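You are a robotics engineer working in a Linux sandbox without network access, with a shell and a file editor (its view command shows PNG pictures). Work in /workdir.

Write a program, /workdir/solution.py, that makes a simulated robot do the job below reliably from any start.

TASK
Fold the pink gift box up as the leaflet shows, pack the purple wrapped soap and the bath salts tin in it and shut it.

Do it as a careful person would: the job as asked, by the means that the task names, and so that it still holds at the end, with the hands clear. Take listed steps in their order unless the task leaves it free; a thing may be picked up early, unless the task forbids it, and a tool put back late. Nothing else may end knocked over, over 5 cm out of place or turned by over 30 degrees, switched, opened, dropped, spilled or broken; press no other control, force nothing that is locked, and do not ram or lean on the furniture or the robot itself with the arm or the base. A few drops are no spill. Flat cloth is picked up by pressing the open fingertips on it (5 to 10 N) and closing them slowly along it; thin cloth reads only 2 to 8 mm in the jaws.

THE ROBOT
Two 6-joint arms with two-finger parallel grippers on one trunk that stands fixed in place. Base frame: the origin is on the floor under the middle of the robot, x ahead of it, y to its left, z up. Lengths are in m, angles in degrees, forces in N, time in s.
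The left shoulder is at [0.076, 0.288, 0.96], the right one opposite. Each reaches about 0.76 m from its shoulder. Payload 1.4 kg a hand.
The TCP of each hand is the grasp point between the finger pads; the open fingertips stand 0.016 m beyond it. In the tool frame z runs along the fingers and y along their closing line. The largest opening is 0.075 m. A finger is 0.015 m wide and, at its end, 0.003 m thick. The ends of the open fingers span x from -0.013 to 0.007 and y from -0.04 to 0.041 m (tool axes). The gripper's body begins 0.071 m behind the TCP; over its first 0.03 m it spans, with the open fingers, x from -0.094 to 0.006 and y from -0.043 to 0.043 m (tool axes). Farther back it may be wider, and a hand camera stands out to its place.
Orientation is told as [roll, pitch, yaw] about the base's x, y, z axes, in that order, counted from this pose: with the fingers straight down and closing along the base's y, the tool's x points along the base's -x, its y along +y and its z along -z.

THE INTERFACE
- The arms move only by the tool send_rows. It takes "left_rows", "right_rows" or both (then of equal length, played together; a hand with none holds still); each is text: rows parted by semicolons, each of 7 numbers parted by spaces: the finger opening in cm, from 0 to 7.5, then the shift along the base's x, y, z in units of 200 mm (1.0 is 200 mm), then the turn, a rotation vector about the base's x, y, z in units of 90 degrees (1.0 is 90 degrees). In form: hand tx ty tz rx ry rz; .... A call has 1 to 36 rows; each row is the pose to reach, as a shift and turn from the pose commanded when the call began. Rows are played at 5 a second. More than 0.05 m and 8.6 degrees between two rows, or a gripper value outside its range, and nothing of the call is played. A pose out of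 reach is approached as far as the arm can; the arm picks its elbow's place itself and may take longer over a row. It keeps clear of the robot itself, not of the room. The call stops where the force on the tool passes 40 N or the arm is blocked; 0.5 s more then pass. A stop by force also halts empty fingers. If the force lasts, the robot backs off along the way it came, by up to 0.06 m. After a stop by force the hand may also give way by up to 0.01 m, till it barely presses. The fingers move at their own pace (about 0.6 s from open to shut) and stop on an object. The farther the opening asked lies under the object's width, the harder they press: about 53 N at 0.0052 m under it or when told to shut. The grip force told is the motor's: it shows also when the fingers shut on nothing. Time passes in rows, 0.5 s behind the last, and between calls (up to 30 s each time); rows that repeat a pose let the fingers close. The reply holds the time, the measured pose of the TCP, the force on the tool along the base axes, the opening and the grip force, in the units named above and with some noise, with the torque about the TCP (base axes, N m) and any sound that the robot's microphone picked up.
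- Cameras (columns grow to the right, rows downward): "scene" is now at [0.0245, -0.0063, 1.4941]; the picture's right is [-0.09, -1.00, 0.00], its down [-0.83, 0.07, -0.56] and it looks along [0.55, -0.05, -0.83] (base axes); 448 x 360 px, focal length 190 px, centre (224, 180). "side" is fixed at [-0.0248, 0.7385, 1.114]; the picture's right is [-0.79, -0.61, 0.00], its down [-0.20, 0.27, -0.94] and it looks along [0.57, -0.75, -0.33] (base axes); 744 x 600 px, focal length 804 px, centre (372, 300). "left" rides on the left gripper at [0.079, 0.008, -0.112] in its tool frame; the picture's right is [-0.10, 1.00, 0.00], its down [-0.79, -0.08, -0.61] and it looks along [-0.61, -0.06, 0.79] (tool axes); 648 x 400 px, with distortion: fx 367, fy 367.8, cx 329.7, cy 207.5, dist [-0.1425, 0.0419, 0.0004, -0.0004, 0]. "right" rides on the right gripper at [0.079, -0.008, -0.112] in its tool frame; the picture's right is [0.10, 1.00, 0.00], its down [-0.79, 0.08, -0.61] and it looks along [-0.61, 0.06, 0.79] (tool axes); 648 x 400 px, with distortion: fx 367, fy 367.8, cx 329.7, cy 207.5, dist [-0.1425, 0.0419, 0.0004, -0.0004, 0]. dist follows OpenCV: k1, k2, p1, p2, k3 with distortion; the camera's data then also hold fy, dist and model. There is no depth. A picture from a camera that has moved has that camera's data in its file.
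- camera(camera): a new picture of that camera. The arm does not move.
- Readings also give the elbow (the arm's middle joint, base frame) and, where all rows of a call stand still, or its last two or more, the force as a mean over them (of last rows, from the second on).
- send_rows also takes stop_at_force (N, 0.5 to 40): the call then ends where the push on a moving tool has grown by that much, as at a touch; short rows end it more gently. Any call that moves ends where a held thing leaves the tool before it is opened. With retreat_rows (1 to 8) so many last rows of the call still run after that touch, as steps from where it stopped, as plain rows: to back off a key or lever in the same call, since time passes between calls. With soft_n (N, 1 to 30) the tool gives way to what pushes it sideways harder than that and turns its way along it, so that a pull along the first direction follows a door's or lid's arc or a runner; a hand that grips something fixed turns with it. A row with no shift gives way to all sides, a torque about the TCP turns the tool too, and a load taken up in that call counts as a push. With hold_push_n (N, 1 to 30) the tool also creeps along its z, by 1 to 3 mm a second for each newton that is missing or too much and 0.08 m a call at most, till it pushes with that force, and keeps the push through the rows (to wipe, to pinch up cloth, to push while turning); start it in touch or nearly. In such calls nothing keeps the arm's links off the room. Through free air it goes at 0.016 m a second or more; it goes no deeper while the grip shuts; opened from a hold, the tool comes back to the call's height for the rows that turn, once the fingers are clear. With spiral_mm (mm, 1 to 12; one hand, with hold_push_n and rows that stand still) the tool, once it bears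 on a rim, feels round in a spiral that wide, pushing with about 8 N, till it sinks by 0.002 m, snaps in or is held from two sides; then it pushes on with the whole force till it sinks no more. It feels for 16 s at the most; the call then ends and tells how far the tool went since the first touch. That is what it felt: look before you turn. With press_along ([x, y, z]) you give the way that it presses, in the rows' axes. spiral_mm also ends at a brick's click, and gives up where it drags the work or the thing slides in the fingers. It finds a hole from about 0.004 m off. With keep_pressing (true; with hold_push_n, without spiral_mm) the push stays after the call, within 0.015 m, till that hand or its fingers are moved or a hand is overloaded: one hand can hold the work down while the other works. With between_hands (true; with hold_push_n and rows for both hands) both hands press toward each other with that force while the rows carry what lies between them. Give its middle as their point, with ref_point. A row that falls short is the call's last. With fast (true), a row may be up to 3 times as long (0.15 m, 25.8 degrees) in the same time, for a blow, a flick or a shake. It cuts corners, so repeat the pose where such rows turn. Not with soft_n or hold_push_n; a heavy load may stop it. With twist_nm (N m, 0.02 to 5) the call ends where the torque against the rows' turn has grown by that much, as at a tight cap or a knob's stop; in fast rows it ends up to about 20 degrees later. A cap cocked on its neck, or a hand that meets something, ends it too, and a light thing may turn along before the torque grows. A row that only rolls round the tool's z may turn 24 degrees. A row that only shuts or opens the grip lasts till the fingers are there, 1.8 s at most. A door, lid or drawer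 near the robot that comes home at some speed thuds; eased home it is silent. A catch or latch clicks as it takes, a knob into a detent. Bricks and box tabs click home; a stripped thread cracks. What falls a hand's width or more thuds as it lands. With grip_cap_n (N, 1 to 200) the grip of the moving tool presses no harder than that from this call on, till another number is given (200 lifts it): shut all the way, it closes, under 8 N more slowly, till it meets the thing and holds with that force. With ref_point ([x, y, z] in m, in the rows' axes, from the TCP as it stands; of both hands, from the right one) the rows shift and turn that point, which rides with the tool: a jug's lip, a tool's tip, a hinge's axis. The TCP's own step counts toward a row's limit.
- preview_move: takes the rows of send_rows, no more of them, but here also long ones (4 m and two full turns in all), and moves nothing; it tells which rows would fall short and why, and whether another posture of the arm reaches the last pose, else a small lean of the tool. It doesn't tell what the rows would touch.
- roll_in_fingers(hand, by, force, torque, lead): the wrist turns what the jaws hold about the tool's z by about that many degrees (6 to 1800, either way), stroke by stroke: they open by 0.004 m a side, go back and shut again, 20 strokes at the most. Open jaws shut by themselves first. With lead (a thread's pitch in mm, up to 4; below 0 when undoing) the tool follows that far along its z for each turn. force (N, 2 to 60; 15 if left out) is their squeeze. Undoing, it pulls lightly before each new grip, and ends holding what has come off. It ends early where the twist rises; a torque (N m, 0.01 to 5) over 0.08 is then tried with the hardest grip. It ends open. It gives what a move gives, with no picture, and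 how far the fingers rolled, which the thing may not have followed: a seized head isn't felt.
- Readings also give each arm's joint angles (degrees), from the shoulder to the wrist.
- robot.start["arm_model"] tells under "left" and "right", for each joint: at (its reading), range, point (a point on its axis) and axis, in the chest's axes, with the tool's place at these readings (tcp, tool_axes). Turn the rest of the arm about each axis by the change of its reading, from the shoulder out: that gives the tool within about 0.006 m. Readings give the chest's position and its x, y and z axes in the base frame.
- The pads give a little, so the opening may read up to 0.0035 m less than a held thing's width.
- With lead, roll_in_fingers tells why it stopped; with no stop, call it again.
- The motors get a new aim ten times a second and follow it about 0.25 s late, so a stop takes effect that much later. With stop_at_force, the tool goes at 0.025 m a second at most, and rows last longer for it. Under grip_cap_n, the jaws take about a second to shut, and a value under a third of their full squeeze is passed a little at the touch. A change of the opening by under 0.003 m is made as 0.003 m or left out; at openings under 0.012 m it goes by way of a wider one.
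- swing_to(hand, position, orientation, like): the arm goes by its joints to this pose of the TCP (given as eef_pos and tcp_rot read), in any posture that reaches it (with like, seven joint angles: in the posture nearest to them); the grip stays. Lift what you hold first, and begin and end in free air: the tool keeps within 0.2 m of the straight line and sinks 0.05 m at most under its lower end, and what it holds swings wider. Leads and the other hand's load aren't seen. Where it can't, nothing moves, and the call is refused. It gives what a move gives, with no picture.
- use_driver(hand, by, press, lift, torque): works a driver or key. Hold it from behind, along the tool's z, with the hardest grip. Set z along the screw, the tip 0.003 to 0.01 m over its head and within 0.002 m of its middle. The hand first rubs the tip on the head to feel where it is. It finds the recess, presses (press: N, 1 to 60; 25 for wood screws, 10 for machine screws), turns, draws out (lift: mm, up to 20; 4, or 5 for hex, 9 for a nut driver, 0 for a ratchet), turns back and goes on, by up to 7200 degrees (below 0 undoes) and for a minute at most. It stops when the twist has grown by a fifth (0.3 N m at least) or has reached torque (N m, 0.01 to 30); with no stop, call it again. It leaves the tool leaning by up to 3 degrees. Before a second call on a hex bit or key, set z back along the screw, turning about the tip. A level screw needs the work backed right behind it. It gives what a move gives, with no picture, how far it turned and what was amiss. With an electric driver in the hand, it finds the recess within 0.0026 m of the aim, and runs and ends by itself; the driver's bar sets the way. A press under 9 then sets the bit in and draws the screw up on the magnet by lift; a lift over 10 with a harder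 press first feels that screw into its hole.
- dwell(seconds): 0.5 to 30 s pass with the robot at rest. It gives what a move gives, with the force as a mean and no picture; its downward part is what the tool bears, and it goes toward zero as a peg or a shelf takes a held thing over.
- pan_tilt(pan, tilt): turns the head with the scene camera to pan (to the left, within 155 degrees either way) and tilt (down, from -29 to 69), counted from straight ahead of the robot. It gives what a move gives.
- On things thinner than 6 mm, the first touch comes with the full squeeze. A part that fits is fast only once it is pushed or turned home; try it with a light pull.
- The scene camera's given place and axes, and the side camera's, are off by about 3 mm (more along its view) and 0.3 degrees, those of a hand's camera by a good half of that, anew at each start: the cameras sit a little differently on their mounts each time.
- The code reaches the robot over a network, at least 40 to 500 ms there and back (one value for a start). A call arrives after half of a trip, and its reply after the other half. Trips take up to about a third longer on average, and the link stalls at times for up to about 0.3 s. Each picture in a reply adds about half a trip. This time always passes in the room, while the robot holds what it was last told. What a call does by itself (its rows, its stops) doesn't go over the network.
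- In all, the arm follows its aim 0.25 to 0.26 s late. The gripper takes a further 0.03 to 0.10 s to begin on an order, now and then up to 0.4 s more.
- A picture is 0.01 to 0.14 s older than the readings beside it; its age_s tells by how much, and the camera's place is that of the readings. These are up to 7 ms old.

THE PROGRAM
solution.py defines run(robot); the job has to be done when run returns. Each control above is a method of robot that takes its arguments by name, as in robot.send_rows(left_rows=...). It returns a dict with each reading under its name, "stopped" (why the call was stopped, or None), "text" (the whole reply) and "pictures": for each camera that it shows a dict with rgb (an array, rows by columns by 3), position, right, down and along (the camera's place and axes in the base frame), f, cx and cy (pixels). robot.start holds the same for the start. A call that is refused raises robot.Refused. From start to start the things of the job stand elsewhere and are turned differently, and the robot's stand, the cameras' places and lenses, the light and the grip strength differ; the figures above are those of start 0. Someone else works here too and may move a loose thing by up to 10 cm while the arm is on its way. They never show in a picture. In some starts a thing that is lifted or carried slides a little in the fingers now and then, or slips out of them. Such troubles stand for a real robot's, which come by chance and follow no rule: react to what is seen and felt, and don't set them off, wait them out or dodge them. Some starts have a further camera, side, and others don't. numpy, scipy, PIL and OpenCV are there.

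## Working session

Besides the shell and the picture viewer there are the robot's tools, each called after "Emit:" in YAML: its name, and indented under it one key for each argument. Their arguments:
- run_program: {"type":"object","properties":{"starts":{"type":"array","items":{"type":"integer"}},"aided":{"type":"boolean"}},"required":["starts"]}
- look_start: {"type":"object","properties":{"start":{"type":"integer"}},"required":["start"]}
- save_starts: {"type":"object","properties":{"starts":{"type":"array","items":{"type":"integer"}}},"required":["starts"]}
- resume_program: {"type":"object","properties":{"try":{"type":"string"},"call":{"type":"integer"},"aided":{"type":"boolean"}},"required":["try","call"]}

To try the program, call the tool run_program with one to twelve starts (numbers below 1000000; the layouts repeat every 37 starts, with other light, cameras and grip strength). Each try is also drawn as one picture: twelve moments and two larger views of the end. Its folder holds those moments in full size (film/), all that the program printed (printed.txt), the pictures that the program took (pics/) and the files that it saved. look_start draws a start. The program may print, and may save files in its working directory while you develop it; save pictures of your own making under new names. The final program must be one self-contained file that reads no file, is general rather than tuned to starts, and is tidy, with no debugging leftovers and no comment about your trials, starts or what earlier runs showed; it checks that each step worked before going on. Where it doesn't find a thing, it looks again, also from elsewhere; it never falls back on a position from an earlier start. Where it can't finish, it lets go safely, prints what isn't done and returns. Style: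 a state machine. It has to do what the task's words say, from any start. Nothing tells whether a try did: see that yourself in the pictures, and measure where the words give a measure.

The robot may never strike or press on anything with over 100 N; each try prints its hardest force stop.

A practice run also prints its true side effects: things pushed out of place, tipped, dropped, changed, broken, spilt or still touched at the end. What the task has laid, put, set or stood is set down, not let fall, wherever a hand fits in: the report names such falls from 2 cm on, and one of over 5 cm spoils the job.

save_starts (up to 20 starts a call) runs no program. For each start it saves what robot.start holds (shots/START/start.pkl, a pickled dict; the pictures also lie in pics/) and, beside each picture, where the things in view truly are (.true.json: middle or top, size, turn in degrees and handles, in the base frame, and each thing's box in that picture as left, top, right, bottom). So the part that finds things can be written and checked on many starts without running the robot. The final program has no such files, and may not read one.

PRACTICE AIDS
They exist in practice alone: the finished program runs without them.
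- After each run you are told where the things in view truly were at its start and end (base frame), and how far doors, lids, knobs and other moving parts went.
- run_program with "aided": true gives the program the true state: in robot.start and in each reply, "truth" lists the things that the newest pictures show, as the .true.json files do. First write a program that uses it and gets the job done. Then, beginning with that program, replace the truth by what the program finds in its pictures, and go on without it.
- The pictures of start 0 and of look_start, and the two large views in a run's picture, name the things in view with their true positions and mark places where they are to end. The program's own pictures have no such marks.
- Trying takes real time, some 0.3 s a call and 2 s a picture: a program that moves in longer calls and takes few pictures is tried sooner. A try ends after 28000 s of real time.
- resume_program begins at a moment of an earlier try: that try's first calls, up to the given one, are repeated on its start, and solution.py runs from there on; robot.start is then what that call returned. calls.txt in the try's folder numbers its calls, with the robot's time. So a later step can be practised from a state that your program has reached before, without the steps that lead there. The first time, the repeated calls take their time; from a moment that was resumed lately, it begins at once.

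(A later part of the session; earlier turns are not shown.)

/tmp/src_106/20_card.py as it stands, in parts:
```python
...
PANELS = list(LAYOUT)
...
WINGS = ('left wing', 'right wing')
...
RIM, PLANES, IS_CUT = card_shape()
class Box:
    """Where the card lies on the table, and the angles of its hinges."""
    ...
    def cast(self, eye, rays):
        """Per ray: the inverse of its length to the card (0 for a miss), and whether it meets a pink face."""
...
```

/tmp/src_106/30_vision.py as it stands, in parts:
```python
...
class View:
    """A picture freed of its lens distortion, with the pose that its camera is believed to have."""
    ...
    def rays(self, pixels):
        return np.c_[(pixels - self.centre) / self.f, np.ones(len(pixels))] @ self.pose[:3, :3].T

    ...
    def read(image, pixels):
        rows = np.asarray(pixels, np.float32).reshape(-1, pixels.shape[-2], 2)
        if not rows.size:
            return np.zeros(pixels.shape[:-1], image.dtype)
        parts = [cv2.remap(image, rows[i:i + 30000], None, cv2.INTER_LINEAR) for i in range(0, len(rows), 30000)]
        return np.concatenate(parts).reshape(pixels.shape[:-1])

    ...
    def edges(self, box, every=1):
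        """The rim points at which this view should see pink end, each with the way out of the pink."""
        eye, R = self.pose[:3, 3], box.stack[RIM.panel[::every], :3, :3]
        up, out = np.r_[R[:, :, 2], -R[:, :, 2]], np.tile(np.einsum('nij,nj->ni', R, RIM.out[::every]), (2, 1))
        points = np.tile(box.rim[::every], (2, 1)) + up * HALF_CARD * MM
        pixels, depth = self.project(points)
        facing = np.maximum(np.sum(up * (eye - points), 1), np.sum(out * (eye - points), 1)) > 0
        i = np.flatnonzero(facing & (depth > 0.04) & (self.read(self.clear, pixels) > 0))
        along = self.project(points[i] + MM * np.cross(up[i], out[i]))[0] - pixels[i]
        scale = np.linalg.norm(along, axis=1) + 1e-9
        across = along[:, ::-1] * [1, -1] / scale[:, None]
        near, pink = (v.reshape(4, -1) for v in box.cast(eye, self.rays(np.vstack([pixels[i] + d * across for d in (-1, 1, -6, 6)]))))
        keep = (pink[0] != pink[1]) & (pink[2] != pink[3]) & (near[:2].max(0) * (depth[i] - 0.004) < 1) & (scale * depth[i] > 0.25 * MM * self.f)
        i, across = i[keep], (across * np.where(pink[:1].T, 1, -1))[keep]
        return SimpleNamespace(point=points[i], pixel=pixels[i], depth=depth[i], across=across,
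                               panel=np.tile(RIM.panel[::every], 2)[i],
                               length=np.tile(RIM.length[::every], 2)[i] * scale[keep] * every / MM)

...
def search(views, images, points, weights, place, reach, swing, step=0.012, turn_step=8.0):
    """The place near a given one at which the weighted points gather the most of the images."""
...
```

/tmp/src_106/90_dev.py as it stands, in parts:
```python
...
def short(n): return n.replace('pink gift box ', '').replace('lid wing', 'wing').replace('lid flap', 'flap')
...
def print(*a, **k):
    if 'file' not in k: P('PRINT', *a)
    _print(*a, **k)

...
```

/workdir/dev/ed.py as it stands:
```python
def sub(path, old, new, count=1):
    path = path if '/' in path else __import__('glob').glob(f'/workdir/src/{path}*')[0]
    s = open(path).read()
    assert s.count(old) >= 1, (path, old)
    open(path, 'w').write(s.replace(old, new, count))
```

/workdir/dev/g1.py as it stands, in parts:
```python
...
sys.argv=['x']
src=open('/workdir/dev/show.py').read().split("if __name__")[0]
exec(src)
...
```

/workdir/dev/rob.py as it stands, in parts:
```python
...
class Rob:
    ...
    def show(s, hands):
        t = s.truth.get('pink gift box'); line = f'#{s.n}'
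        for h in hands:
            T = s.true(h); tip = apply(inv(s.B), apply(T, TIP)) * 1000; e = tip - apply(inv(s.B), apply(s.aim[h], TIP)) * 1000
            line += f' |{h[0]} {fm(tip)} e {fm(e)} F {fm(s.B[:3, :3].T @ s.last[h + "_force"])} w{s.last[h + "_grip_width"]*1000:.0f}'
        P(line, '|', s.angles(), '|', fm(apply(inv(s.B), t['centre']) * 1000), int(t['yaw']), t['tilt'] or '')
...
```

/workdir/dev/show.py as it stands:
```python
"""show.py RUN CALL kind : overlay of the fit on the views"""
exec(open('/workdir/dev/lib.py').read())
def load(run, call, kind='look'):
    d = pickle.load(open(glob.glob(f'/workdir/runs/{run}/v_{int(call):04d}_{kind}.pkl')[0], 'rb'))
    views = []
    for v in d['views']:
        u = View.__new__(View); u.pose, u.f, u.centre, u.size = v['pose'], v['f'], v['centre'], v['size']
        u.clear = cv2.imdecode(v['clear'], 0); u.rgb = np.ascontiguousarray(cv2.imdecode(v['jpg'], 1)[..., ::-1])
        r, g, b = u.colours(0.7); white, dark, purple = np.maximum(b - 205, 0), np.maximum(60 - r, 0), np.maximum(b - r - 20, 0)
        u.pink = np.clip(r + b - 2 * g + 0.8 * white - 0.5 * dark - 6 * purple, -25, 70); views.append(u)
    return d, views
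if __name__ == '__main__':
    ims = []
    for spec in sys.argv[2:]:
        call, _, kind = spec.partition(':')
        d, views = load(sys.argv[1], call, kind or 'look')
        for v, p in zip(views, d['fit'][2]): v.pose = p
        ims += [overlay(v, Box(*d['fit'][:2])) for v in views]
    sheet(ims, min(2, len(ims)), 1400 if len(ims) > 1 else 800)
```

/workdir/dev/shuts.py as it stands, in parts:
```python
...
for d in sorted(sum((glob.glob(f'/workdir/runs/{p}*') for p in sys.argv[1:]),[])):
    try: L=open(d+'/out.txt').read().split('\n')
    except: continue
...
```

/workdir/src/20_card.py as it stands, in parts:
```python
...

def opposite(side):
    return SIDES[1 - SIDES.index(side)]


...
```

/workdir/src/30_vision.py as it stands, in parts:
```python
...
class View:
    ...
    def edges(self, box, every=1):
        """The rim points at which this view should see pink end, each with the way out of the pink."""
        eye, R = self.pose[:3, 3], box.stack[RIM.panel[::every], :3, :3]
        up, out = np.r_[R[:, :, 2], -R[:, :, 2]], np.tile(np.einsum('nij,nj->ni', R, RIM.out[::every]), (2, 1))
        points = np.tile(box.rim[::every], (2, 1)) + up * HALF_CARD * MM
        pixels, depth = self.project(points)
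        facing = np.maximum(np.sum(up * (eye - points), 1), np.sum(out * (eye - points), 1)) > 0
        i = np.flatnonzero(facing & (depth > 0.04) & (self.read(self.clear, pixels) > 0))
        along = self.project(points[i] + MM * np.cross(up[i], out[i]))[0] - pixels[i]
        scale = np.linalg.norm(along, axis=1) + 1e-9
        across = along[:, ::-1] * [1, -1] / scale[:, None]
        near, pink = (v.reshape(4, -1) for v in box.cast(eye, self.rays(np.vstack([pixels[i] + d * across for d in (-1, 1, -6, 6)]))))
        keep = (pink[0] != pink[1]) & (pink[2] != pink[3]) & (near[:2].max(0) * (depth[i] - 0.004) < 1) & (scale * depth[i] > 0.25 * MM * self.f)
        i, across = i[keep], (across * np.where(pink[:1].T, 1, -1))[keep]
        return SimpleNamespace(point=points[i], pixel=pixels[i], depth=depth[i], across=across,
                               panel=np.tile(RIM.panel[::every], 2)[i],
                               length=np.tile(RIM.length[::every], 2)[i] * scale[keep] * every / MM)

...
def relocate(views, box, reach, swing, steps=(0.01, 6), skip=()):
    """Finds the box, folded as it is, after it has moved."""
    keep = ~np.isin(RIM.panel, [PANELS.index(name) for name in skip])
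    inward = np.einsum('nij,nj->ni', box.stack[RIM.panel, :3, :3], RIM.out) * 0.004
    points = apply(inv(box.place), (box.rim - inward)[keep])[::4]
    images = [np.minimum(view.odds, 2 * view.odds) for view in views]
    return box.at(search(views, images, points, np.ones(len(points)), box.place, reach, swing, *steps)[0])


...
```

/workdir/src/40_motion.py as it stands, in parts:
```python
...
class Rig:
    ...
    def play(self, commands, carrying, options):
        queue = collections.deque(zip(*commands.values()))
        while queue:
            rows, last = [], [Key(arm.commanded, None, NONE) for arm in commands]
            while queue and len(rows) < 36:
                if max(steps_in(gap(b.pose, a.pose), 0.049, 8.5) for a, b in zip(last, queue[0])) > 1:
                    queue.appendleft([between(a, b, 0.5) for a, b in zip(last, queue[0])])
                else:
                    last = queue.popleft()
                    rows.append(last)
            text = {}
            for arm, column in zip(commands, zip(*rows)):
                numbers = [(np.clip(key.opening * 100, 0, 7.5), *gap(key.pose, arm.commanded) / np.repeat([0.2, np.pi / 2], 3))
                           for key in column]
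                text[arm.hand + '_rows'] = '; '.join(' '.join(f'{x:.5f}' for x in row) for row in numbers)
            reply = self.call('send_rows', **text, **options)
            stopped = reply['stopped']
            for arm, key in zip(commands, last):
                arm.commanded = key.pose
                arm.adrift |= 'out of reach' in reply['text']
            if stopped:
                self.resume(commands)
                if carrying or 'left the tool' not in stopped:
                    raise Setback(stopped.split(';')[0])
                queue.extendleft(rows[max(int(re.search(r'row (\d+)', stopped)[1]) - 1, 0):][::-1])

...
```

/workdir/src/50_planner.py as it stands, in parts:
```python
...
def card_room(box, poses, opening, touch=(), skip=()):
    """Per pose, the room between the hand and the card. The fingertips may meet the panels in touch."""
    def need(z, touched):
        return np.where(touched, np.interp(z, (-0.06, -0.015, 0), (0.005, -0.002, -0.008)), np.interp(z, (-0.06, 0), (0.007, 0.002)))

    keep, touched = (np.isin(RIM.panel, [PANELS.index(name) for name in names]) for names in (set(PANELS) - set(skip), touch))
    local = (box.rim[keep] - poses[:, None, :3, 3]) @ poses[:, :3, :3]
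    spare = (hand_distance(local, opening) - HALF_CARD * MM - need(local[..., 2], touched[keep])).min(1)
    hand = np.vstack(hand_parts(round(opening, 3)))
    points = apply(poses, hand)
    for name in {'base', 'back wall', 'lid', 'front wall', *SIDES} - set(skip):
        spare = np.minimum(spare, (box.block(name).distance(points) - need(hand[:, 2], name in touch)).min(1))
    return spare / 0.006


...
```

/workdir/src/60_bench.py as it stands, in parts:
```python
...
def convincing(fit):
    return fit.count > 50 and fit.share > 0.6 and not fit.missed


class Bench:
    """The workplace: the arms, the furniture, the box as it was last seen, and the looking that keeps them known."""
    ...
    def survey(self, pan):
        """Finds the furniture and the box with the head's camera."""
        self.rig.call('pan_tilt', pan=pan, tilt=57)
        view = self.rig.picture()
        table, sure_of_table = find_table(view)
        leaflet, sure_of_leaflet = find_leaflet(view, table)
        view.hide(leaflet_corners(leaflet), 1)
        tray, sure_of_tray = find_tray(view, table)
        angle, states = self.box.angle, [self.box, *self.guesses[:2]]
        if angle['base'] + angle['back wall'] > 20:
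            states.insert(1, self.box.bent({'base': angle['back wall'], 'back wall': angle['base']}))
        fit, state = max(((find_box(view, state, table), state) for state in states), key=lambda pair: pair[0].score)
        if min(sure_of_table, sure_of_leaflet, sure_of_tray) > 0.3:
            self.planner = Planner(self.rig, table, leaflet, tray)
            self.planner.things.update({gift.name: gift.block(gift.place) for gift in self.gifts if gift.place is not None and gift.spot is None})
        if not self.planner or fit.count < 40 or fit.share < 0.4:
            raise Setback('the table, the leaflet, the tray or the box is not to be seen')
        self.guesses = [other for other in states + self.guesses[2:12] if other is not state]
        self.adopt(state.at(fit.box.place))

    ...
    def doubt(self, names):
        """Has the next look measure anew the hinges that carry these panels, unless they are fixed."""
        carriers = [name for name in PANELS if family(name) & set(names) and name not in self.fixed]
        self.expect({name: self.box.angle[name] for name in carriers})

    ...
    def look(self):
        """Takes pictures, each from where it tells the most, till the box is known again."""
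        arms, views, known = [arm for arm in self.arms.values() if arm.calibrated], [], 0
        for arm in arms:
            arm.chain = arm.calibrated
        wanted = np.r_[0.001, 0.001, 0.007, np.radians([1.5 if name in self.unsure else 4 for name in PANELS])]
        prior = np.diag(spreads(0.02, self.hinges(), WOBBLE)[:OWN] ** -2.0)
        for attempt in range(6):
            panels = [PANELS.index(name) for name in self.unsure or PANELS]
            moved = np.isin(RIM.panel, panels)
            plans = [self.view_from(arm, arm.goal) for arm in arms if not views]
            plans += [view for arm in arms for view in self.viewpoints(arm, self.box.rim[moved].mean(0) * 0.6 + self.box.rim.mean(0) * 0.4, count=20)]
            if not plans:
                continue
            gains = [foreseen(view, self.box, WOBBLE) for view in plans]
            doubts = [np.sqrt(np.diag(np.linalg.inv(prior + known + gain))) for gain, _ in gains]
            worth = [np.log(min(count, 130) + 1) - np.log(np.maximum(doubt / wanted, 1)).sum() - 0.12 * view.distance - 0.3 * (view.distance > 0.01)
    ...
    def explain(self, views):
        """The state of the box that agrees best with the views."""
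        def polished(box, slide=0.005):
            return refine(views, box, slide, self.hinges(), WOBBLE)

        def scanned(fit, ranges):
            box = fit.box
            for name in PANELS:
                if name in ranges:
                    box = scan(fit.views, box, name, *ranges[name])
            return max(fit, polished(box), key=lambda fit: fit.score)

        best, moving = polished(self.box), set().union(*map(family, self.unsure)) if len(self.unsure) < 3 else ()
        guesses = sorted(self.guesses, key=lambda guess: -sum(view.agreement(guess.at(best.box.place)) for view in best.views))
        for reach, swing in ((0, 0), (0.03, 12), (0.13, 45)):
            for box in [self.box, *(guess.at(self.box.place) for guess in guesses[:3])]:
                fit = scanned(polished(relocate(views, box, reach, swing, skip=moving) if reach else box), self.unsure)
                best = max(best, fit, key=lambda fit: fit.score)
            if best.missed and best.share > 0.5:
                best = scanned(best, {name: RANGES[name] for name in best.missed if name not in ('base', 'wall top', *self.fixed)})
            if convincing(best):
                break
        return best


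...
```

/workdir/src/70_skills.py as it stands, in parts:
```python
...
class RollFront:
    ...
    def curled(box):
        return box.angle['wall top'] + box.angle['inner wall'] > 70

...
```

View /workdir/view/a.png

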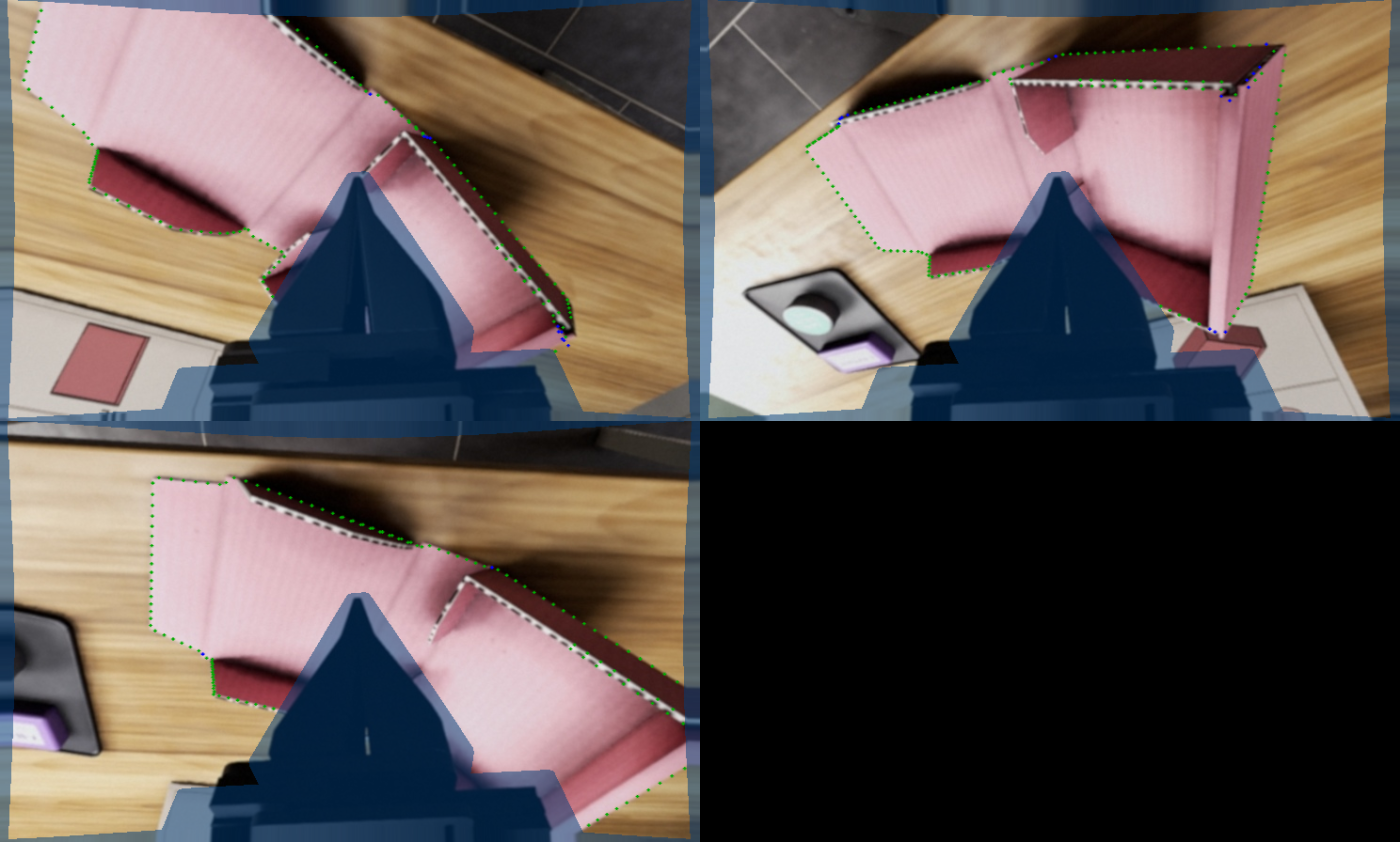

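```bash
cd /workdir; cat src/90_dev.py | sed -n 1,140p | cut -c1-220; cat dev/lib.py | head -30
```

```text
# ================================================================ development hooks
import base64, io, pickle, time, zlib, traceback, os
CONFIG = {}
#CONFIG#
DEV = SimpleNamespace(out=None, calls=0, truth={}, t=0, pics=0, job=None, cpu=0, views=[])
def P(*a):
    if DEV.out is None: DEV.out = open('out.txt', 'w')
    print(f'[{DEV.calls} t{DEV.t:.0f} c{time.process_time() - DEV.cpu:.0f}]', *a, file=DEV.out, flush=True)
def fm(v): return ','.join(str(int(round(x))) for x in v)
def short(n): return n.replace('pink gift box ', '').replace('lid wing', 'wing').replace('lid flap', 'flap')
def ab(k): return ''.join(w[0] for w in k.split()) if ' ' in k else k
def angles(A): return ' '.join(f'{ab(k)}={v:.0f}' for k, v in A.items() if abs(v) > 1.5)
def true_box():
    t = DEV.truth.get('pink gift box')
    if not t: return ''
    A = {short(k): v['now'] for k, v in DEV.truth.items() if k.startswith('pink gift box ') and 'now' in v}
    return f"{fm(np.array(t['centre']) * 1000)} yaw {t['yaw']:.1f} tilt {t.get('tilt', 0):.0f} " + angles({k: A[k] for k in PANELS if k in A})
def est_box(box): return f"{fm(box.point(0, 0, 0, 'base') * 1000)} yaw {wrapped(heading(box.place)):.1f} " + angles(box.angle)

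def tru(name): return next((v['now'] for k, v in DEV.truth.items() if short(k) == name), 0)
def NOTE(s, skill, o, box):
    if not DEV.truth or not CONFIG.get('notes', 1): return
    arm = o.arm; H = box.hinge(skill.name); R = H[:3, :3].T; z = -(R @ arm.pose()[:3, 2]); a = tru(skill.name)
    tips = [apply(inv(H) @ arm.pose(), inner_tip(o, m * arm.width())) * 1000 for m in (1, -1)]
    P(f'   {s:7} a={a:5.1f} lean {np.degrees(np.arctan2(-z[0], z[2])):5.1f} w {arm.width() * 1000:.1f} g {arm.grip()} pin {fm(tips[0])} out {fm(tips[1])}',
      'card', fm(R @ (DEV.truth['pink gift box']['centre'] - box.point(0, 0, 0, 'base')) * 1000), 'F', fm(R @ arm.rig.reading[arm.hand + '_force']), 'cmd', fm([np.linalg.norm(gap(arm.commanded, arm.read())[:3]) * 1000]))
_call = Rig.call
def call(self, name, **k):
    try: r = _call(self, name, **k)
    except Setback as e: P('REFUSED', name, e); raise
    DEV.calls += 1; DEV.t = r.get('time', DEV.t)
    for t in r.get('truth') or []: DEV.truth[t['name']] = t
    if name == 'camera' and CONFIG.get('pics', 1):
        for c, p in r['pictures'].items(): cv2.imwrite(f'my_{DEV.calls:04d}_{c}.jpg', p['rgb'][..., ::-1], [cv2.IMWRITE_JPEG_QUALITY, 92])
    if r.get('stopped'): P('  stopped:', r['stopped'][:90])
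    if 'heard' in r['text']: P('  ', re.findall('heard:.*', r['text']))
    if 'out of reach' in r['text']: P('   out of reach')
    return r
Rig.call = call

def changes():
    now = true_box().replace('yaw ', 'y=').replace('tilt ', 't=').split(); old = getattr(DEV, 'told', []); DEV.told = now
    return ' '.join([w for w in now if w not in old] + [w.split('=')[0] + '=0' for w in old if '=' in w and not any(v.startswith(w.split('=')[0] + '=') for v in now)])
_move = Rig.move
def move(self, keys, **k):
    f = sys._getframe(1)
    while f.f_code.co_name in ('go', 'move'): f = f.f_back
    try: _move(self, keys, **k)
    finally:
        if CONFIG.get('moves', 1) and f.f_code.co_name not in ('travel',):
            for a in keys:
                P(f"    {f.f_code.co_name[:4]}:{f.f_lineno % 1000} {a.hand[0]} miss {fm(a.miss() * 1000)} w{a.width() * 1000:.0f} {'p ' + fm(a.push) if a.push.any() else ''} F {fm(self.reading[a.hand + '_force'])}",
                  changes() if CONFIG.get('moves', 1) > 1 else '')
import sys
Rig.move = move

def traced(cls, name, before=None, after=None):
    old = getattr(cls, name)
    def new(self, *a, **k):
        if before: before(self, *a, **k)
        r = old(self, *a, **k)
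        if after: after(self, r, *a, **k)
        return r
    new.__name__ = name
    setattr(cls, name, new)

def light(view):
    v = copy.copy(view); v.__dict__.pop('odds', None); v.__dict__.pop('arm', None)
    return dict(pose=v.pose, f=v.f, centre=v.centre, size=v.size, clear=cv2.imencode('.png', v.clear)[1], jpg=cv2.imencode('.jpg', v.rgb[..., ::-1], [cv2.IMWRITE_JPEG_QUALITY, 96])[1])
def keep(kind, bench, views, **more):
    if CONFIG.get('pics', 1):
        pickle.dump(dict(views=[light(v) for v in views], place=bench.box.place, angle=bench.box.angle, fixed=bench.fixed, unsure=bench.unsure,
                         guesses=[g.angle for g in bench.guesses], truth=DEV.truth, **more), open(f'v_{DEV.calls:04d}_{kind}.pkl', 'wb'))
def fit_text(f): return f'n {f.count}/{f.expected} share {f.share:.2f} score {f.score:.0f} missed {[ab(m) for m in f.missed]}'
def explained(b, f, views):
    P('  explain', len(views), fit_text(f), '|', est_box(f.box))
    keep('look', b, views, fit=(f.box.place, f.box.angle, [v.pose for v in f.views]))
traced(Bench, 'explain', None, explained)
traced(Bench, 'look', None, lambda b, r: (P('SEEN ', est_box(b.box)), P('TRUE ', true_box())))
traced(Bench, 'register', None, lambda b, f, v, reach: (P('  register', fit_text(f), fm(gap(f.views[0].pose, v.pose) * np.repeat([1000, 57.3], 3))),
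                                                      keep('reg', b, [v], fit=(f.box.place, f.box.angle, [u.pose for u in f.views]))))
traced(Bench, 'survey', None, lambda b, r, pan: P('SURVEY', est_box(b.box), '| true', true_box(), '| edge', fm(b.planner.edge[:2, 3] * 1000),
       {k: fm(t.pose[:3, 3] * 1000) for k, t in b.planner.things.items()}))
traced(Bench, 'find', None, lambda b, r, g: P('FOUND', g.name, fm(g.place[:3, 3] * 1000), round(heading(g.place)), 'packed' * (g.spot is not None),
       '| true', [(fm(np.array(t['centre']) * 1000), t.get('yaw')) for k, t in DEV.truth.items() if k == g.name]))
_fit_arm = fit_arm
def fit_arm(arm, fits, values, centre):
    v, m = _fit_arm(arm, fits, values, centre)
    P('  cal', arm.hand, np.degrees(v[:6]).round(1), 'moved', fm(v[12:15] * 1000), np.degrees(v[15:]).round(1), 'misfit', m.round(1)); return v, m
_refine = refine
def refine(views, box, *a):
    f = _refine(views, box, *a)
    if sys._getframe(1).f_code.co_name == 'glance':
        P('  glance', fit_text(f), 'view', (gap(f.views[0].pose, views[0].pose) * np.repeat([1000, 57.3], 3)).round(1), 'box', fm(gap(f.box.place, box.place)[:2] * 1000))
        keep('glance', DEV.job.bench, views, fit=(f.box.place, f.box.angle, [u.pose for u in f.views]))
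    return f
def option(o): return o.arm.hand + ' ' + ' '.join(f'{k}={v:.2f}' if isinstance(v, float) else f'{k}={v}' for k, v in vars(o).items() if np.isscalar(v))
def chose(j, r):
    if r.__name__ == 'carry': P('== CARRY for', j.skill.label, option(j.leg), '->', est_box(j.bench.box.at(j.leg.moves[-1] @ j.bench.box.place))[:24])
    elif r.__name__ == 'work': P('== WORK', j.skill.label, ' | '.join(map(option, j.picks)))
    else: P('==', r.__name__)

class Saver(pickle.Pickler):
    def persistent_id(self, o):
        if o is DEV.job.bench.rig.robot: return 'robot'
        if isinstance(o, type) and globals().get(o.__name__) is o and o.__module__ == Box.__module__: return 'class ' + o.__name__
        if callable(o) and getattr(o, '__name__', '') == '<lambda>': return 'tint %d' % [g.tint for g in DEV.job.bench.gifts].index(o)
        if isinstance(o, np.ndarray) and o.size > 200000 and (o.ndim == 3 or o.dtype == np.float32): return 'none'
        if o is DEV.job.bench.rig.reading: return 'reading'
class Loader(pickle.Unpickler):
    def persistent_load(self, k):
        return {'robot': DEV.robot, 'none': None, 'reading': DEV.robot.start}[k] if ' ' not in k else globals().get(k[6:], SimpleNamespace) if k[0] == 'c' else gifts()[int(k[5:])].tint
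class Stop(BaseException): pass
def choosing(j):
    if CONFIG.get('save', 1):
        b = io.BytesIO(); Saver(b).dump((j, DEV.calls, DEV.truth)); open(f'state_{DEV.calls:04d}.bin', 'wb').write(zlib.compress(b.getvalue()))
    if any(s.label.endswith(w) for w in CONFIG.get('until', []) for s in j.open_steps()) or DEV.t > CONFIG.get('time', 1e9) + DEV.t0: raise Stop
traced(Job, 'choose', choosing, chose)
traced(Job, 'after', lambda j, e, s: None if isinstance(e, Setback) else P('CRASH', traceback.format_exc()))
_print = print
def print(*a, **k):
    if 'file' not in k: P('PRINT', *a)
    _print(*a, **k)

def run(robot):
    DEV.cpu, DEV.robot, DEV.t0 = time.process_time(), robot, robot.start.get('time', 0)
    try:
        if 'state' in CONFIG and not (robot.start.get('time', 9) < 0.5):
            DEV.job, DEV.calls, DEV.truth = Loader(io.BytesIO(zlib.decompress(base64.b64decode(CONFIG['state'][min(CONFIG['state'], key=lambda t: abs(t - DEV.t0))])))).load()
            DEV.job.start = DEV.job.choose
            exec(CONFIG.get('patch', ''), globals(), dict(job=DEV.job, bench=DEV.job.bench))
        else:
            for t in robot.start.get('truth') or []: DEV.truth[t['name']] = t
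            DEV.job = Job(robot)
        DEV.job.run()
    except Stop: P('STOP')
    except Exception: P('CRASH', traceback.format_exc()); _print('CRASH', traceback.format_exc()[-300:])
    P('END', true_box(), dict(DEV.job.tries), 'setbacks', DEV.job.setbacks)
import glob, pickle, json, sys, time, os
for _f in sorted(glob.glob('/workdir/src/[1-8]*.py')): exec(compile(open(_f).read(), _f, 'exec'))
np.set_printoptions(precision=3, suppress=True, linewidth=200)
def fm(v): return ','.join(str(int(round(x))) for x in v)
def overlay(view, box=None, z=1, pts=None, base=None):
    im = (view.rgb[..., ::-1] if base is None else base).copy(); im[view.clear == 0] = im[view.clear == 0] // 2 + [60, 30, 0]
    im = cv2.resize(im, None, fx=z, fy=z, interpolation=cv2.INTER_CUBIC)
    if box is not None:
        e = view.edges(box); off, drop = view.steps(e, 1.5); ok = drop.max(1, initial=0) > 11
        for u, o in zip(e.pixel, ok): cv2.circle(im, tuple(int(x * 8) for x in (u + 0.5) * z - 0.5), 9, (0, 170, 0) if o else (255, 0, 0), -1, cv2.LINE_AA, 3)
    if pts is not None:
        for u in view.project(pts)[0]: cv2.circle(im, tuple(int(x * 8) for x in (u + 0.5) * z - 0.5), 9, (0, 0, 255), -1, cv2.LINE_AA, 3)
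    return im
def sheet(ims, cols, width=1800, name='a'):
    w = width // cols; h = int(w * ims[0].shape[0] / ims[0].shape[1]); ims = [cv2.resize(i, (w, h), interpolation=cv2.INTER_AREA) for i in ims]
    while len(ims) % cols: ims.append(ims[0] * 0)
    cv2.imwrite(f'/workdir/view/{name}.png', np.vstack([np.hstack(ims[i:i + cols]) for i in range(0, len(ims), cols)]))
def short(n): return n.replace('pink gift box ', '').replace('lid wing', 'wing').replace('lid flap', 'flap')
def angles(A): return ' '.join(f"{''.join(w[0] for w in k.split()) if ' ' in k else k}={v:.0f}" for k, v in A.items() if abs(v) > 1.5)
```

```bash
cd /workdir; export OMP_NUM_THREADS=1 OPENBLAS_NUM_THREADS=1; cat > dev/edg.py <<'E'
"""edg.py variant... : replays explain() on the stored looks with other edge rules"""
src = open('/workdir/dev/show.py').read().split("if __name__")[0]; exec(src)
import inspect, textwrap, re
code = textwrap.dedent(re.search(r"    def edges\(self.*?\n\n", open('/workdir/src/30_vision.py').read(), re.S)[0])
def variant(far):
    g = dict(globals()); c = code
    if far != 6:
        c = c.replace("v.reshape(4, -1)", "v.reshape(6, -1)").replace("(-1, 1, -6, 6)", f"(-1, 1, -6, 6, -{far}, {far})")
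        c = c.replace("(pink[2] != pink[3])", "(pink[4] != pink[5]) & np.where(pink[0], pink[2], pink[3])")
    exec(c, g); View.edges = g['edges']
files = []
for run in sorted(glob.glob('/workdir/runs/106_*')):
    L = open(run + '/out.txt').read().split('\n')
    last = None
    for l in L:
        if ' explain ' in l: last = l.split()[0][1:]
        if ' SEEN ' in l: files.append((run.split('/')[-1], int(last)))
files = files[int(sys.argv[1])::int(sys.argv[2])]
for far in map(float, sys.argv[3:]):
    variant(far); errs = collections.defaultdict(list); shares = []; doubts = collections.defaultdict(list)
    for run, call in files:
        d, views = load(run, call)
        b = Bench.__new__(Bench); b.box = Box(d['place'], d['angle']); b.fixed, b.unsure, b.guesses = d['fixed'], d['unsure'], [Box(d['place'], g) for g in d['guesses']]
        f = b.explain(views); T = {short(k): v['now'] for k, v in d['truth'].items() if 'now' in v}
        shares.append((f.share, f.count, convincing(f)))
        for n in d['unsure']:
            if n in T and n not in ('back wall', 'wall top', 'inner wall') and n not in d['fixed']:
                errs[n.split()[-1]].append(f.box.angle[n] - T[n]); doubts[n.split()[-1]].append(f.doubt[n])
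    print(far, len(files), 'share', np.percentile(np.array(shares)[:, 0], (2, 10, 50)), 'count', np.median(np.array(shares)[:, 1]), 'conv', np.mean(np.array(shares)[:, 2]))
    for k, v in errs.items(): print('   ', k, len(v), 'abs', np.percentile(np.abs(v), (50, 90)).round(1), 'worst', np.sort(np.abs(v))[-4:].round(0), 'doubt', np.percentile(doubts[k], (50, 90)).round(1))
E
(timeout 560 python3 dev/edg.py 0 1 6 > /tmp/e6.txt 2>&1 &) ; timeout 560 python3 dev/edg.py 0 1 2.5 > /tmp/e3.txt 2>&1; sleep 5; cat /tmp/e6.txt /tmp/e3.txt
```

```text
6.0 475 share [0.643 0.765 0.848] count 119.0 conv 0.9031578947368422
    side 101 abs [0.9 2.2] worst [ 3.  4.  9. 15.] doubt [0.7 1.6]
    ear 72 abs [0.6 7.5] worst [12. 13. 17. 19.] doubt [1. 8.]
    wall 22 abs [0.9 2.7] worst [2. 3. 3. 4.] doubt [0.6 0.8]
    lid 42 abs [1.1 5.1] worst [  6.   6.  99. 125.] doubt [1.1 2.1]
    wing 76 abs [0.8 3. ] worst [ 6.  6. 20. 36.] doubt [0.8 1.6]
    flap 57 abs [ 1.5 14.8] worst [20. 22. 28. 34.] doubt [1.4 3.9]
2.5 475 share [0.605 0.73  0.832] count 140.0 conv 0.8315789473684211
    side 101 abs [0.7 2.1] worst [ 3.  3.  3. 15.] doubt [0.7 1.3]
    ear 72 abs [0.5 4.2] worst [ 7. 27. 83. 93.] doubt [0.8 8. ]
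    wall 22 abs [0.7 1.4] worst [1. 1. 2. 4.] doubt [0.6 0.7]
    lid 42 abs [0.8 4.7] worst [  6.   6.  88. 141.] doubt [1.  1.6]
    wing 76 abs [0.8 2.3] worst [3. 4. 5. 5.] doubt [0.8 1.5]
    flap 57 abs [ 1.3 17.4] worst [18. 20. 22. 25.] doubt [1.2 2.5]
```

```bash
cd /workdir; export OMP_NUM_THREADS=1 OPENBLAS_NUM_THREADS=1; python3 - <<'E'
exec(open('/workdir/dev/ed.py').read())
sub('30', """        near, pink = (v.reshape(4, -1) for v in box.cast(eye, self.rays(np.vstack([pixels[i] + d * across for d in (-1, 1, -6, 6)]))))
""", """        # An edge needs some pixels of other colour beside it. Often a wing shows no more than its cut face before the lid.
        panel = np.tile(RIM.panel[::every], 2)
        wide = np.where(np.isin(panel[i], numbers(WINGS)), 2.5, 6)[:, None]
        near, pink = (v.reshape(4, -1) for v in box.cast(eye, self.rays(np.vstack([pixels[i] + d * across for d in (-1, 1, -wide, wide)]))))
""")
sub('30', """across=across,
                               panel=np.tile(RIM.panel[::every], 2)[i],
""", """across=across, panel=panel[i],
""")
sub('30', "np.isin(RIM.panel, [PANELS.index(name) for name in skip])", "np.isin(RIM.panel, numbers(skip))")
sub('20', """def opposite(side):""", """def numbers(names):
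    return [PANELS.index(name) for name in names]


def opposite(side):""")
sub('50', "np.isin(RIM.panel, [PANELS.index(name) for name in names])", "np.isin(RIM.panel, numbers(names))")
sub('60', "panels = [PANELS.index(name) for name in self.unsure or PANELS]", "panels = numbers(self.unsure or PANELS)")
sub('40', """                numbers = [(np.clip""", """                values = [(np.clip""")
sub('40', """                           for key in column]
                text[arm.hand + '_rows'] = '; '.join(' '.join(f'{x:.5f}' for x in row) for row in numbers)""", """                          for key in column]
                text[arm.hand + '_rows'] = '; '.join(' '.join(f'{x:.5f}' for x in row) for row in values)""")
E
timeout 560 python3 dev/edg.py 0 1 6 > /tmp/e7.txt 2>&1 &
cd /workdir; grep -n "WORK\|CARRY\|Setback\|SEEN\|TRUE\|SURVEY" runs/106_start18/out.txt | cut -c1-190 | sed -n '/left wing/,$p' | head -30; wait; cat /tmp/e7.txt
```

```text
345:[352 t1094 c157] == CARRY for fold the left wing left side=left side flip=1 tilt=21.13 y=-0.00 cost=0.11 -> 362,371,770 yaw 19.0 bas
353:[363 t1156 c158] SEEN  364,371,768 yaw 19.0 base=41 fw=90 wt=86 iw=93 lid=6 rs=89 rfe=90 rbe=88 ls=89 lfe=90 lbe=85
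354:[363 t1156 c158] TRUE  366,369,769 yaw 19.0 tilt 41 fw=90 wt=76 iw=103 bw=41 lid=6 rs=89 rfe=90 rbe=90 ls=89 lfe=90 lbe=87
355:[363 t1156 c158] == WORK fold the left wing left flip=-1 tilt=0 y=0 dip=8 most=20 behind=20.60 cost=0.07
366:[373 t1188 c159] SEEN  364,369,766 yaw 19.1 base=39 fw=90 wt=86 iw=93 lid=7 rs=89 rfe=90 rbe=88 ls=89 lfe=90 lbe=85 lw=23
367:[373 t1188 c159] TRUE  367,367,767 yaw 19.0 tilt 40 fw=90 wt=76 iw=103 bw=40 lid=5 rs=89 rfe=90 rbe=90 ls=89 lfe=90 lbe=86 lw=23
368:[373 t1188 c159] == WORK fold the left wing left flip=-1 tilt=0 y=0 dip=0 most=36 behind=23.35 cost=0.17
379:[383 t1216 c159] SEEN  364,369,765 yaw 19.0 base=38 fw=90 wt=86 iw=93 lid=7 rs=89 rfe=90 rbe=88 ls=89 lfe=90 lbe=85 lw=48
380:[383 t1216 c159] TRUE  367,367,766 yaw 18.0 tilt 39 fw=90 wt=76 iw=103 bw=39 lid=5 rs=89 rfe=90 rbe=90 ls=89 lfe=90 lbe=86 lw=47
381:[383 t1216 c159] == WORK fold the left wing left flip=-1 tilt=0 y=0 dip=0 most=28 behind=33.57 cost=0.14
390:[392 t1257 c160] SEEN  364,367,765 yaw 18.7 base=37 fw=90 wt=86 iw=93 lid=5 rs=89 rfe=90 rbe=91 ls=89 lfe=90 lbe=87 lw=96
391:[392 t1257 c160] TRUE  367,366,766 yaw 18.0 tilt 38 fw=90 wt=76 iw=103 bw=38 lid=5 rs=89 rfe=90 rbe=90 ls=89 lfe=90 lbe=86 lw=96
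392:[392 t1257 c184] == CARRY for fold the right wing left side=right side flip=-1 tilt=1.44 y=0.00 cost=0.01 -> 476,120,765 yaw 63.7 bas
400:[401 t1306 c185] SEEN  470,119,765 yaw 64.2 base=37 fw=90 wt=86 iw=93 lid=5 rs=89 rfe=90 rbe=90 ls=89 lfe=90 lbe=87 lw=96
401:[401 t1306 c185] TRUE  471,119,765 yaw 64.0 tilt 38 fw=90 wt=76 iw=103 bw=38 lid=5 rs=89 rfe=90 rbe=90 ls=89 lfe=90 lbe=86 lw=96
402:[401 t1306 c206] == WORK fold the right wing left flip=-1 tilt=0 y=0 dip=2.80 most=28 behind=20.60 cost=0.55
419:[421 t1376 c217] PRINT Setback: the box is lost
420:[424 t1385 c218] SURVEY 461,110,765 yaw 53.4 base=38 fw=90 wt=86 iw=93 lid=5 rs=89 rfe=90 rbe=90 rw=24 ls=89 lfe=90 lbe=87 lw=96 | true 482,115,743 yaw 64.0 tilt 18 fw=90 wt=76 iw=103 bw
427:[436 t1419 c235] PRINT Setback: the box is lost
428:[439 t1429 c236] SURVEY 457,132,721 yaw 71.8 fw=90 wt=86 iw=93 bw=38 lid=5 rs=89 rfe=90 rbe=90 rw=24 ls=89 lfe=90 lbe=87 lw=96 | true 482,115,743 yaw 64.0 tilt 18 fw=90 wt=76 iw=103 bw=3
435:[451 t1473 c261] PRINT Setback: the box is lost
436:[454 t1485 c264] SURVEY 446,135,721 yaw 71.5 fw=90 wt=86 iw=93 bw=38 lid=5 rs=89 rfe=90 rbe=90 rw=24 ls=89 lfe=90 lbe=87 lw=96 | true 482,115,743 yaw 64.0 tilt 18 fw=90 wt=76 iw=103 bw=3
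443:[467 t1551 c297] PRINT Setback: the box is lost
444:[470 t1561 c299] SURVEY 461,110,765 yaw 53.3 base=38 fw=90 wt=86 iw=93 lid=5 rs=89 rfe=90 rbe=90 rw=24 ls=89 lfe=90 lbe=87 lw=96 | true 482,115,743 yaw 64.0 tilt 18 fw=90 wt=76 iw=103 bw
451:[483 t1617 c330] PRINT Setback: the box is lost
452:[486 t1630 c332] SURVEY 446,135,721 yaw 70.9 fw=90 wt=86 iw=93 bw=38 lid=5 rs=89 rfe=90 rbe=90 rw=24 ls=89 lfe=90 lbe=87 lw=96 | true 482,115,743 yaw 64.0 tilt 18 fw=90 wt=76 iw=103 bw=3
459:[498 t1676 c361] PRINT Setback: the box is lost
460:[501 t1688 c363] SURVEY 462,110,765 yaw 53.7 base=38 fw=90 wt=86 iw=93 lid=5 rs=89 rfe=90 rbe=90 rw=24 ls=89 lfe=90 lbe=87 lw=96 | true 482,115,743 yaw 64.0 tilt 18 fw=90 wt=76 iw=103 bw
467:[513 t1736 c393] PRINT Setback: the box is lost
468:[516 t1750 c395] SURVEY 461,110,765 yaw 53.4 base=38 fw=90 wt=86 iw=93 lid=5 rs=89 rfe=90 rbe=90 rw=24 ls=89 lfe=90 lbe=87 lw=96 | true 482,115,743 yaw 64.0 tilt 18 fw=90 wt=76 iw=103 bw
6.0 475 share [0.64  0.762 0.846] count 121.0 conv 0.8968421052631579
    side 101 abs [0.9 2.2] worst [ 3.  4.  9. 15.] doubt [0.7 1.6]
    ear 72 abs [0.6 7.5] worst [12. 12. 17. 21.] doubt [1. 8.]
    wall 22 abs [0.9 2.7] worst [2. 3. 3. 4.] doubt [0.6 0.8]
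    lid 42 abs [0.8 3.3] worst [  5.   6.  99. 124.] doubt [1.  1.7]
    wing 76 abs [0.8 2.2] worst [3. 4. 4. 6.] doubt [0.7 1.6]
    flap 57 abs [ 1.4 13.1] worst [18. 18. 20. 28.] doubt [1.3 2.6]
```

```bash
cd /workdir; sed -n 402,419p runs/106_start18/out.txt | cut -c1-220; grep SURVEY runs/106_start18/out.txt | head -1 | cut -c1-400; python3 - <<'E'
import cv2, glob, numpy as np
fs = sorted(glob.glob('/workdir/runs/106_start18/my_04[0-2]*'))[-4:]; print(fs)
ims = [cv2.resize(cv2.imread(f), (648, 400)) for f in fs]
cv2.imwrite('/workdir/view/a.png', np.vstack([np.hstack(ims[:2]), np.hstack(ims[2:])]))
E
```

```text
[401 t1306 c206] == WORK fold the right wing left flip=-1 tilt=0 y=0 dip=2.80 most=28 behind=20.60 cost=0.55
[403 t1332 c206]   glance n 45/71 share 0.63 score 4637 missed [] view [ 0.  -1.  -0.5  0.1  0.2 -0.3] box 0,1
[403 t1332 c206]   glance n 44/71 share 0.62 score 4636 missed [] view [ 1.1 -2.5  0.5  0.5  0.5 -0.4] box 0,0
[404 t1334 c206]     pin_:759 l miss 1,0,2 w75  F 1,0,0 471,119,766
[405 t1336 c206]     pin_:762 l miss 2,1,3 w74 p -2,-4,-23 F 0,0,25 467,121,775 t=43
[405 t1336 c206]    down    a=  0.2 lean  -1.9 w 74.5 g 0.1 pin -25,1,-1 out 49,1,-4 card 0,-1,5 F 0,0,25 cmd 33
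[406 t1338 c206]     sque:776 l miss 0,-1,2 w70 p -2,-4,-23 F 1,3,21 468,122,774
[406 t1338 c206]    seize   a=  0.2 lean  -2.1 w 70.1 g 6.7 pin -25,1,-1 out 45,1,-3 card 1,-2,4 F 3,0,21 cmd 30
[407 t1341 c206]     sque:776 l miss 3,3,4 w57 p -2,-4,-23 F 1,4,22 
[407 t1341 c206]    top 49  a=  0.1 lean  27.0 w 56.7 g 0.1 pin -27,1,-1 out 24,1,25 card 1,-2,4 F 4,1,22 cmd 50
[409 t1349 c206]     do:801 l miss 1,-1,-1 w73  F 2,1,-3 482,115,743 t=18 lid=6
[411 t1357 c207]   explain 1 n 21/101 share 0.21 score 6082 missed ['flap', 'rw', 'ls', 'lw'] | 472,122,765 yaw 65.6 base=37 fw=90 wt=86 iw=93 lid=5 rs=89 rfe=90 rbe=90 rw=15 ls=89 lfe=90 lbe=87 lw=96
[413 t1360 c208]   explain 2 n 50/259 share 0.19 score 10289 missed ['bw', 'lid', 'flap', 'rs', 'rw', 'ls', 'lw'] | 474,122,763 yaw 65.2 base=36 fw=89 wt=86 iw=93 lid=5 rs=89 rfe=90 rbe=90 rw=-6 ls=89 lfe=90 lbe=87 lw=96
[415 t1363 c210]   explain 3 n 77/425 share 0.18 score 13522 missed ['lid', 'flap', 'rs', 'rw', 'ls', 'lw'] | 473,121,766 yaw 64.8 base=38 fw=90 wt=86 iw=93 lid=5 rs=89 rfe=90 rbe=90 rw=16 ls=89 lfe=90 lbe=87 lw=95
[417 t1367 c212]   explain 4 n 118/563 share 0.21 score 19758 missed ['fw', 'bw', 'lid', 'flap', 'rbe', 'rw', 'ls', 'lw'] | 477,122,758 yaw 66.5 base=31 fw=90 wt=86 iw=93 lid=3 rs=88 rfe=90 rbe=90 rw=13 ls=89 lfe=90 lbe=
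[419 t1371 c215]   explain 4 n 186/656 share 0.28 score 19153 missed ['fw', 'wt', 'lid', 'flap', 'rw', 'ls', 'lw'] | 480,120,753 yaw 66.5 base=26 fw=90 wt=86 iw=93 lid=3 rs=88 rfe=90 rbe=90 rw=12 ls=89 lfe=90 lbe=87 lw=9
[421 t1376 c217]   explain 4 n 54/598 share 0.09 score 13911 missed ['fw', 'wt', 'bw', 'lid', 'flap', 'rs', 'rw', 'ls', 'lw'] | 474,122,764 yaw 64.6 base=36 fw=89 wt=86 iw=93 lid=4 rs=89 rfe=90 rbe=90 rw=25 ls=89 lfe=90 
[421 t1376 c217] PRINT Setback: the box is lost
[4 t4 c1] SURVEY 356,158,721 yaw -159.4  | true 357,158,721 yaw -160.0 tilt 0  | edge 212,-4 {'leaflet': '708,66,757', 'tray': '416,-266,733', 'roof': '894,527,1165', 'wall': '912,808,1020'}
['/workdir/runs/106_start18/my_0421_left.jpg', '/workdir/runs/106_start18/my_0424_scene.jpg', '/workdir/runs/106_start18/my_0426_left.jpg', '/workdir/runs/106_start18/my_0428_left.jpg']
```

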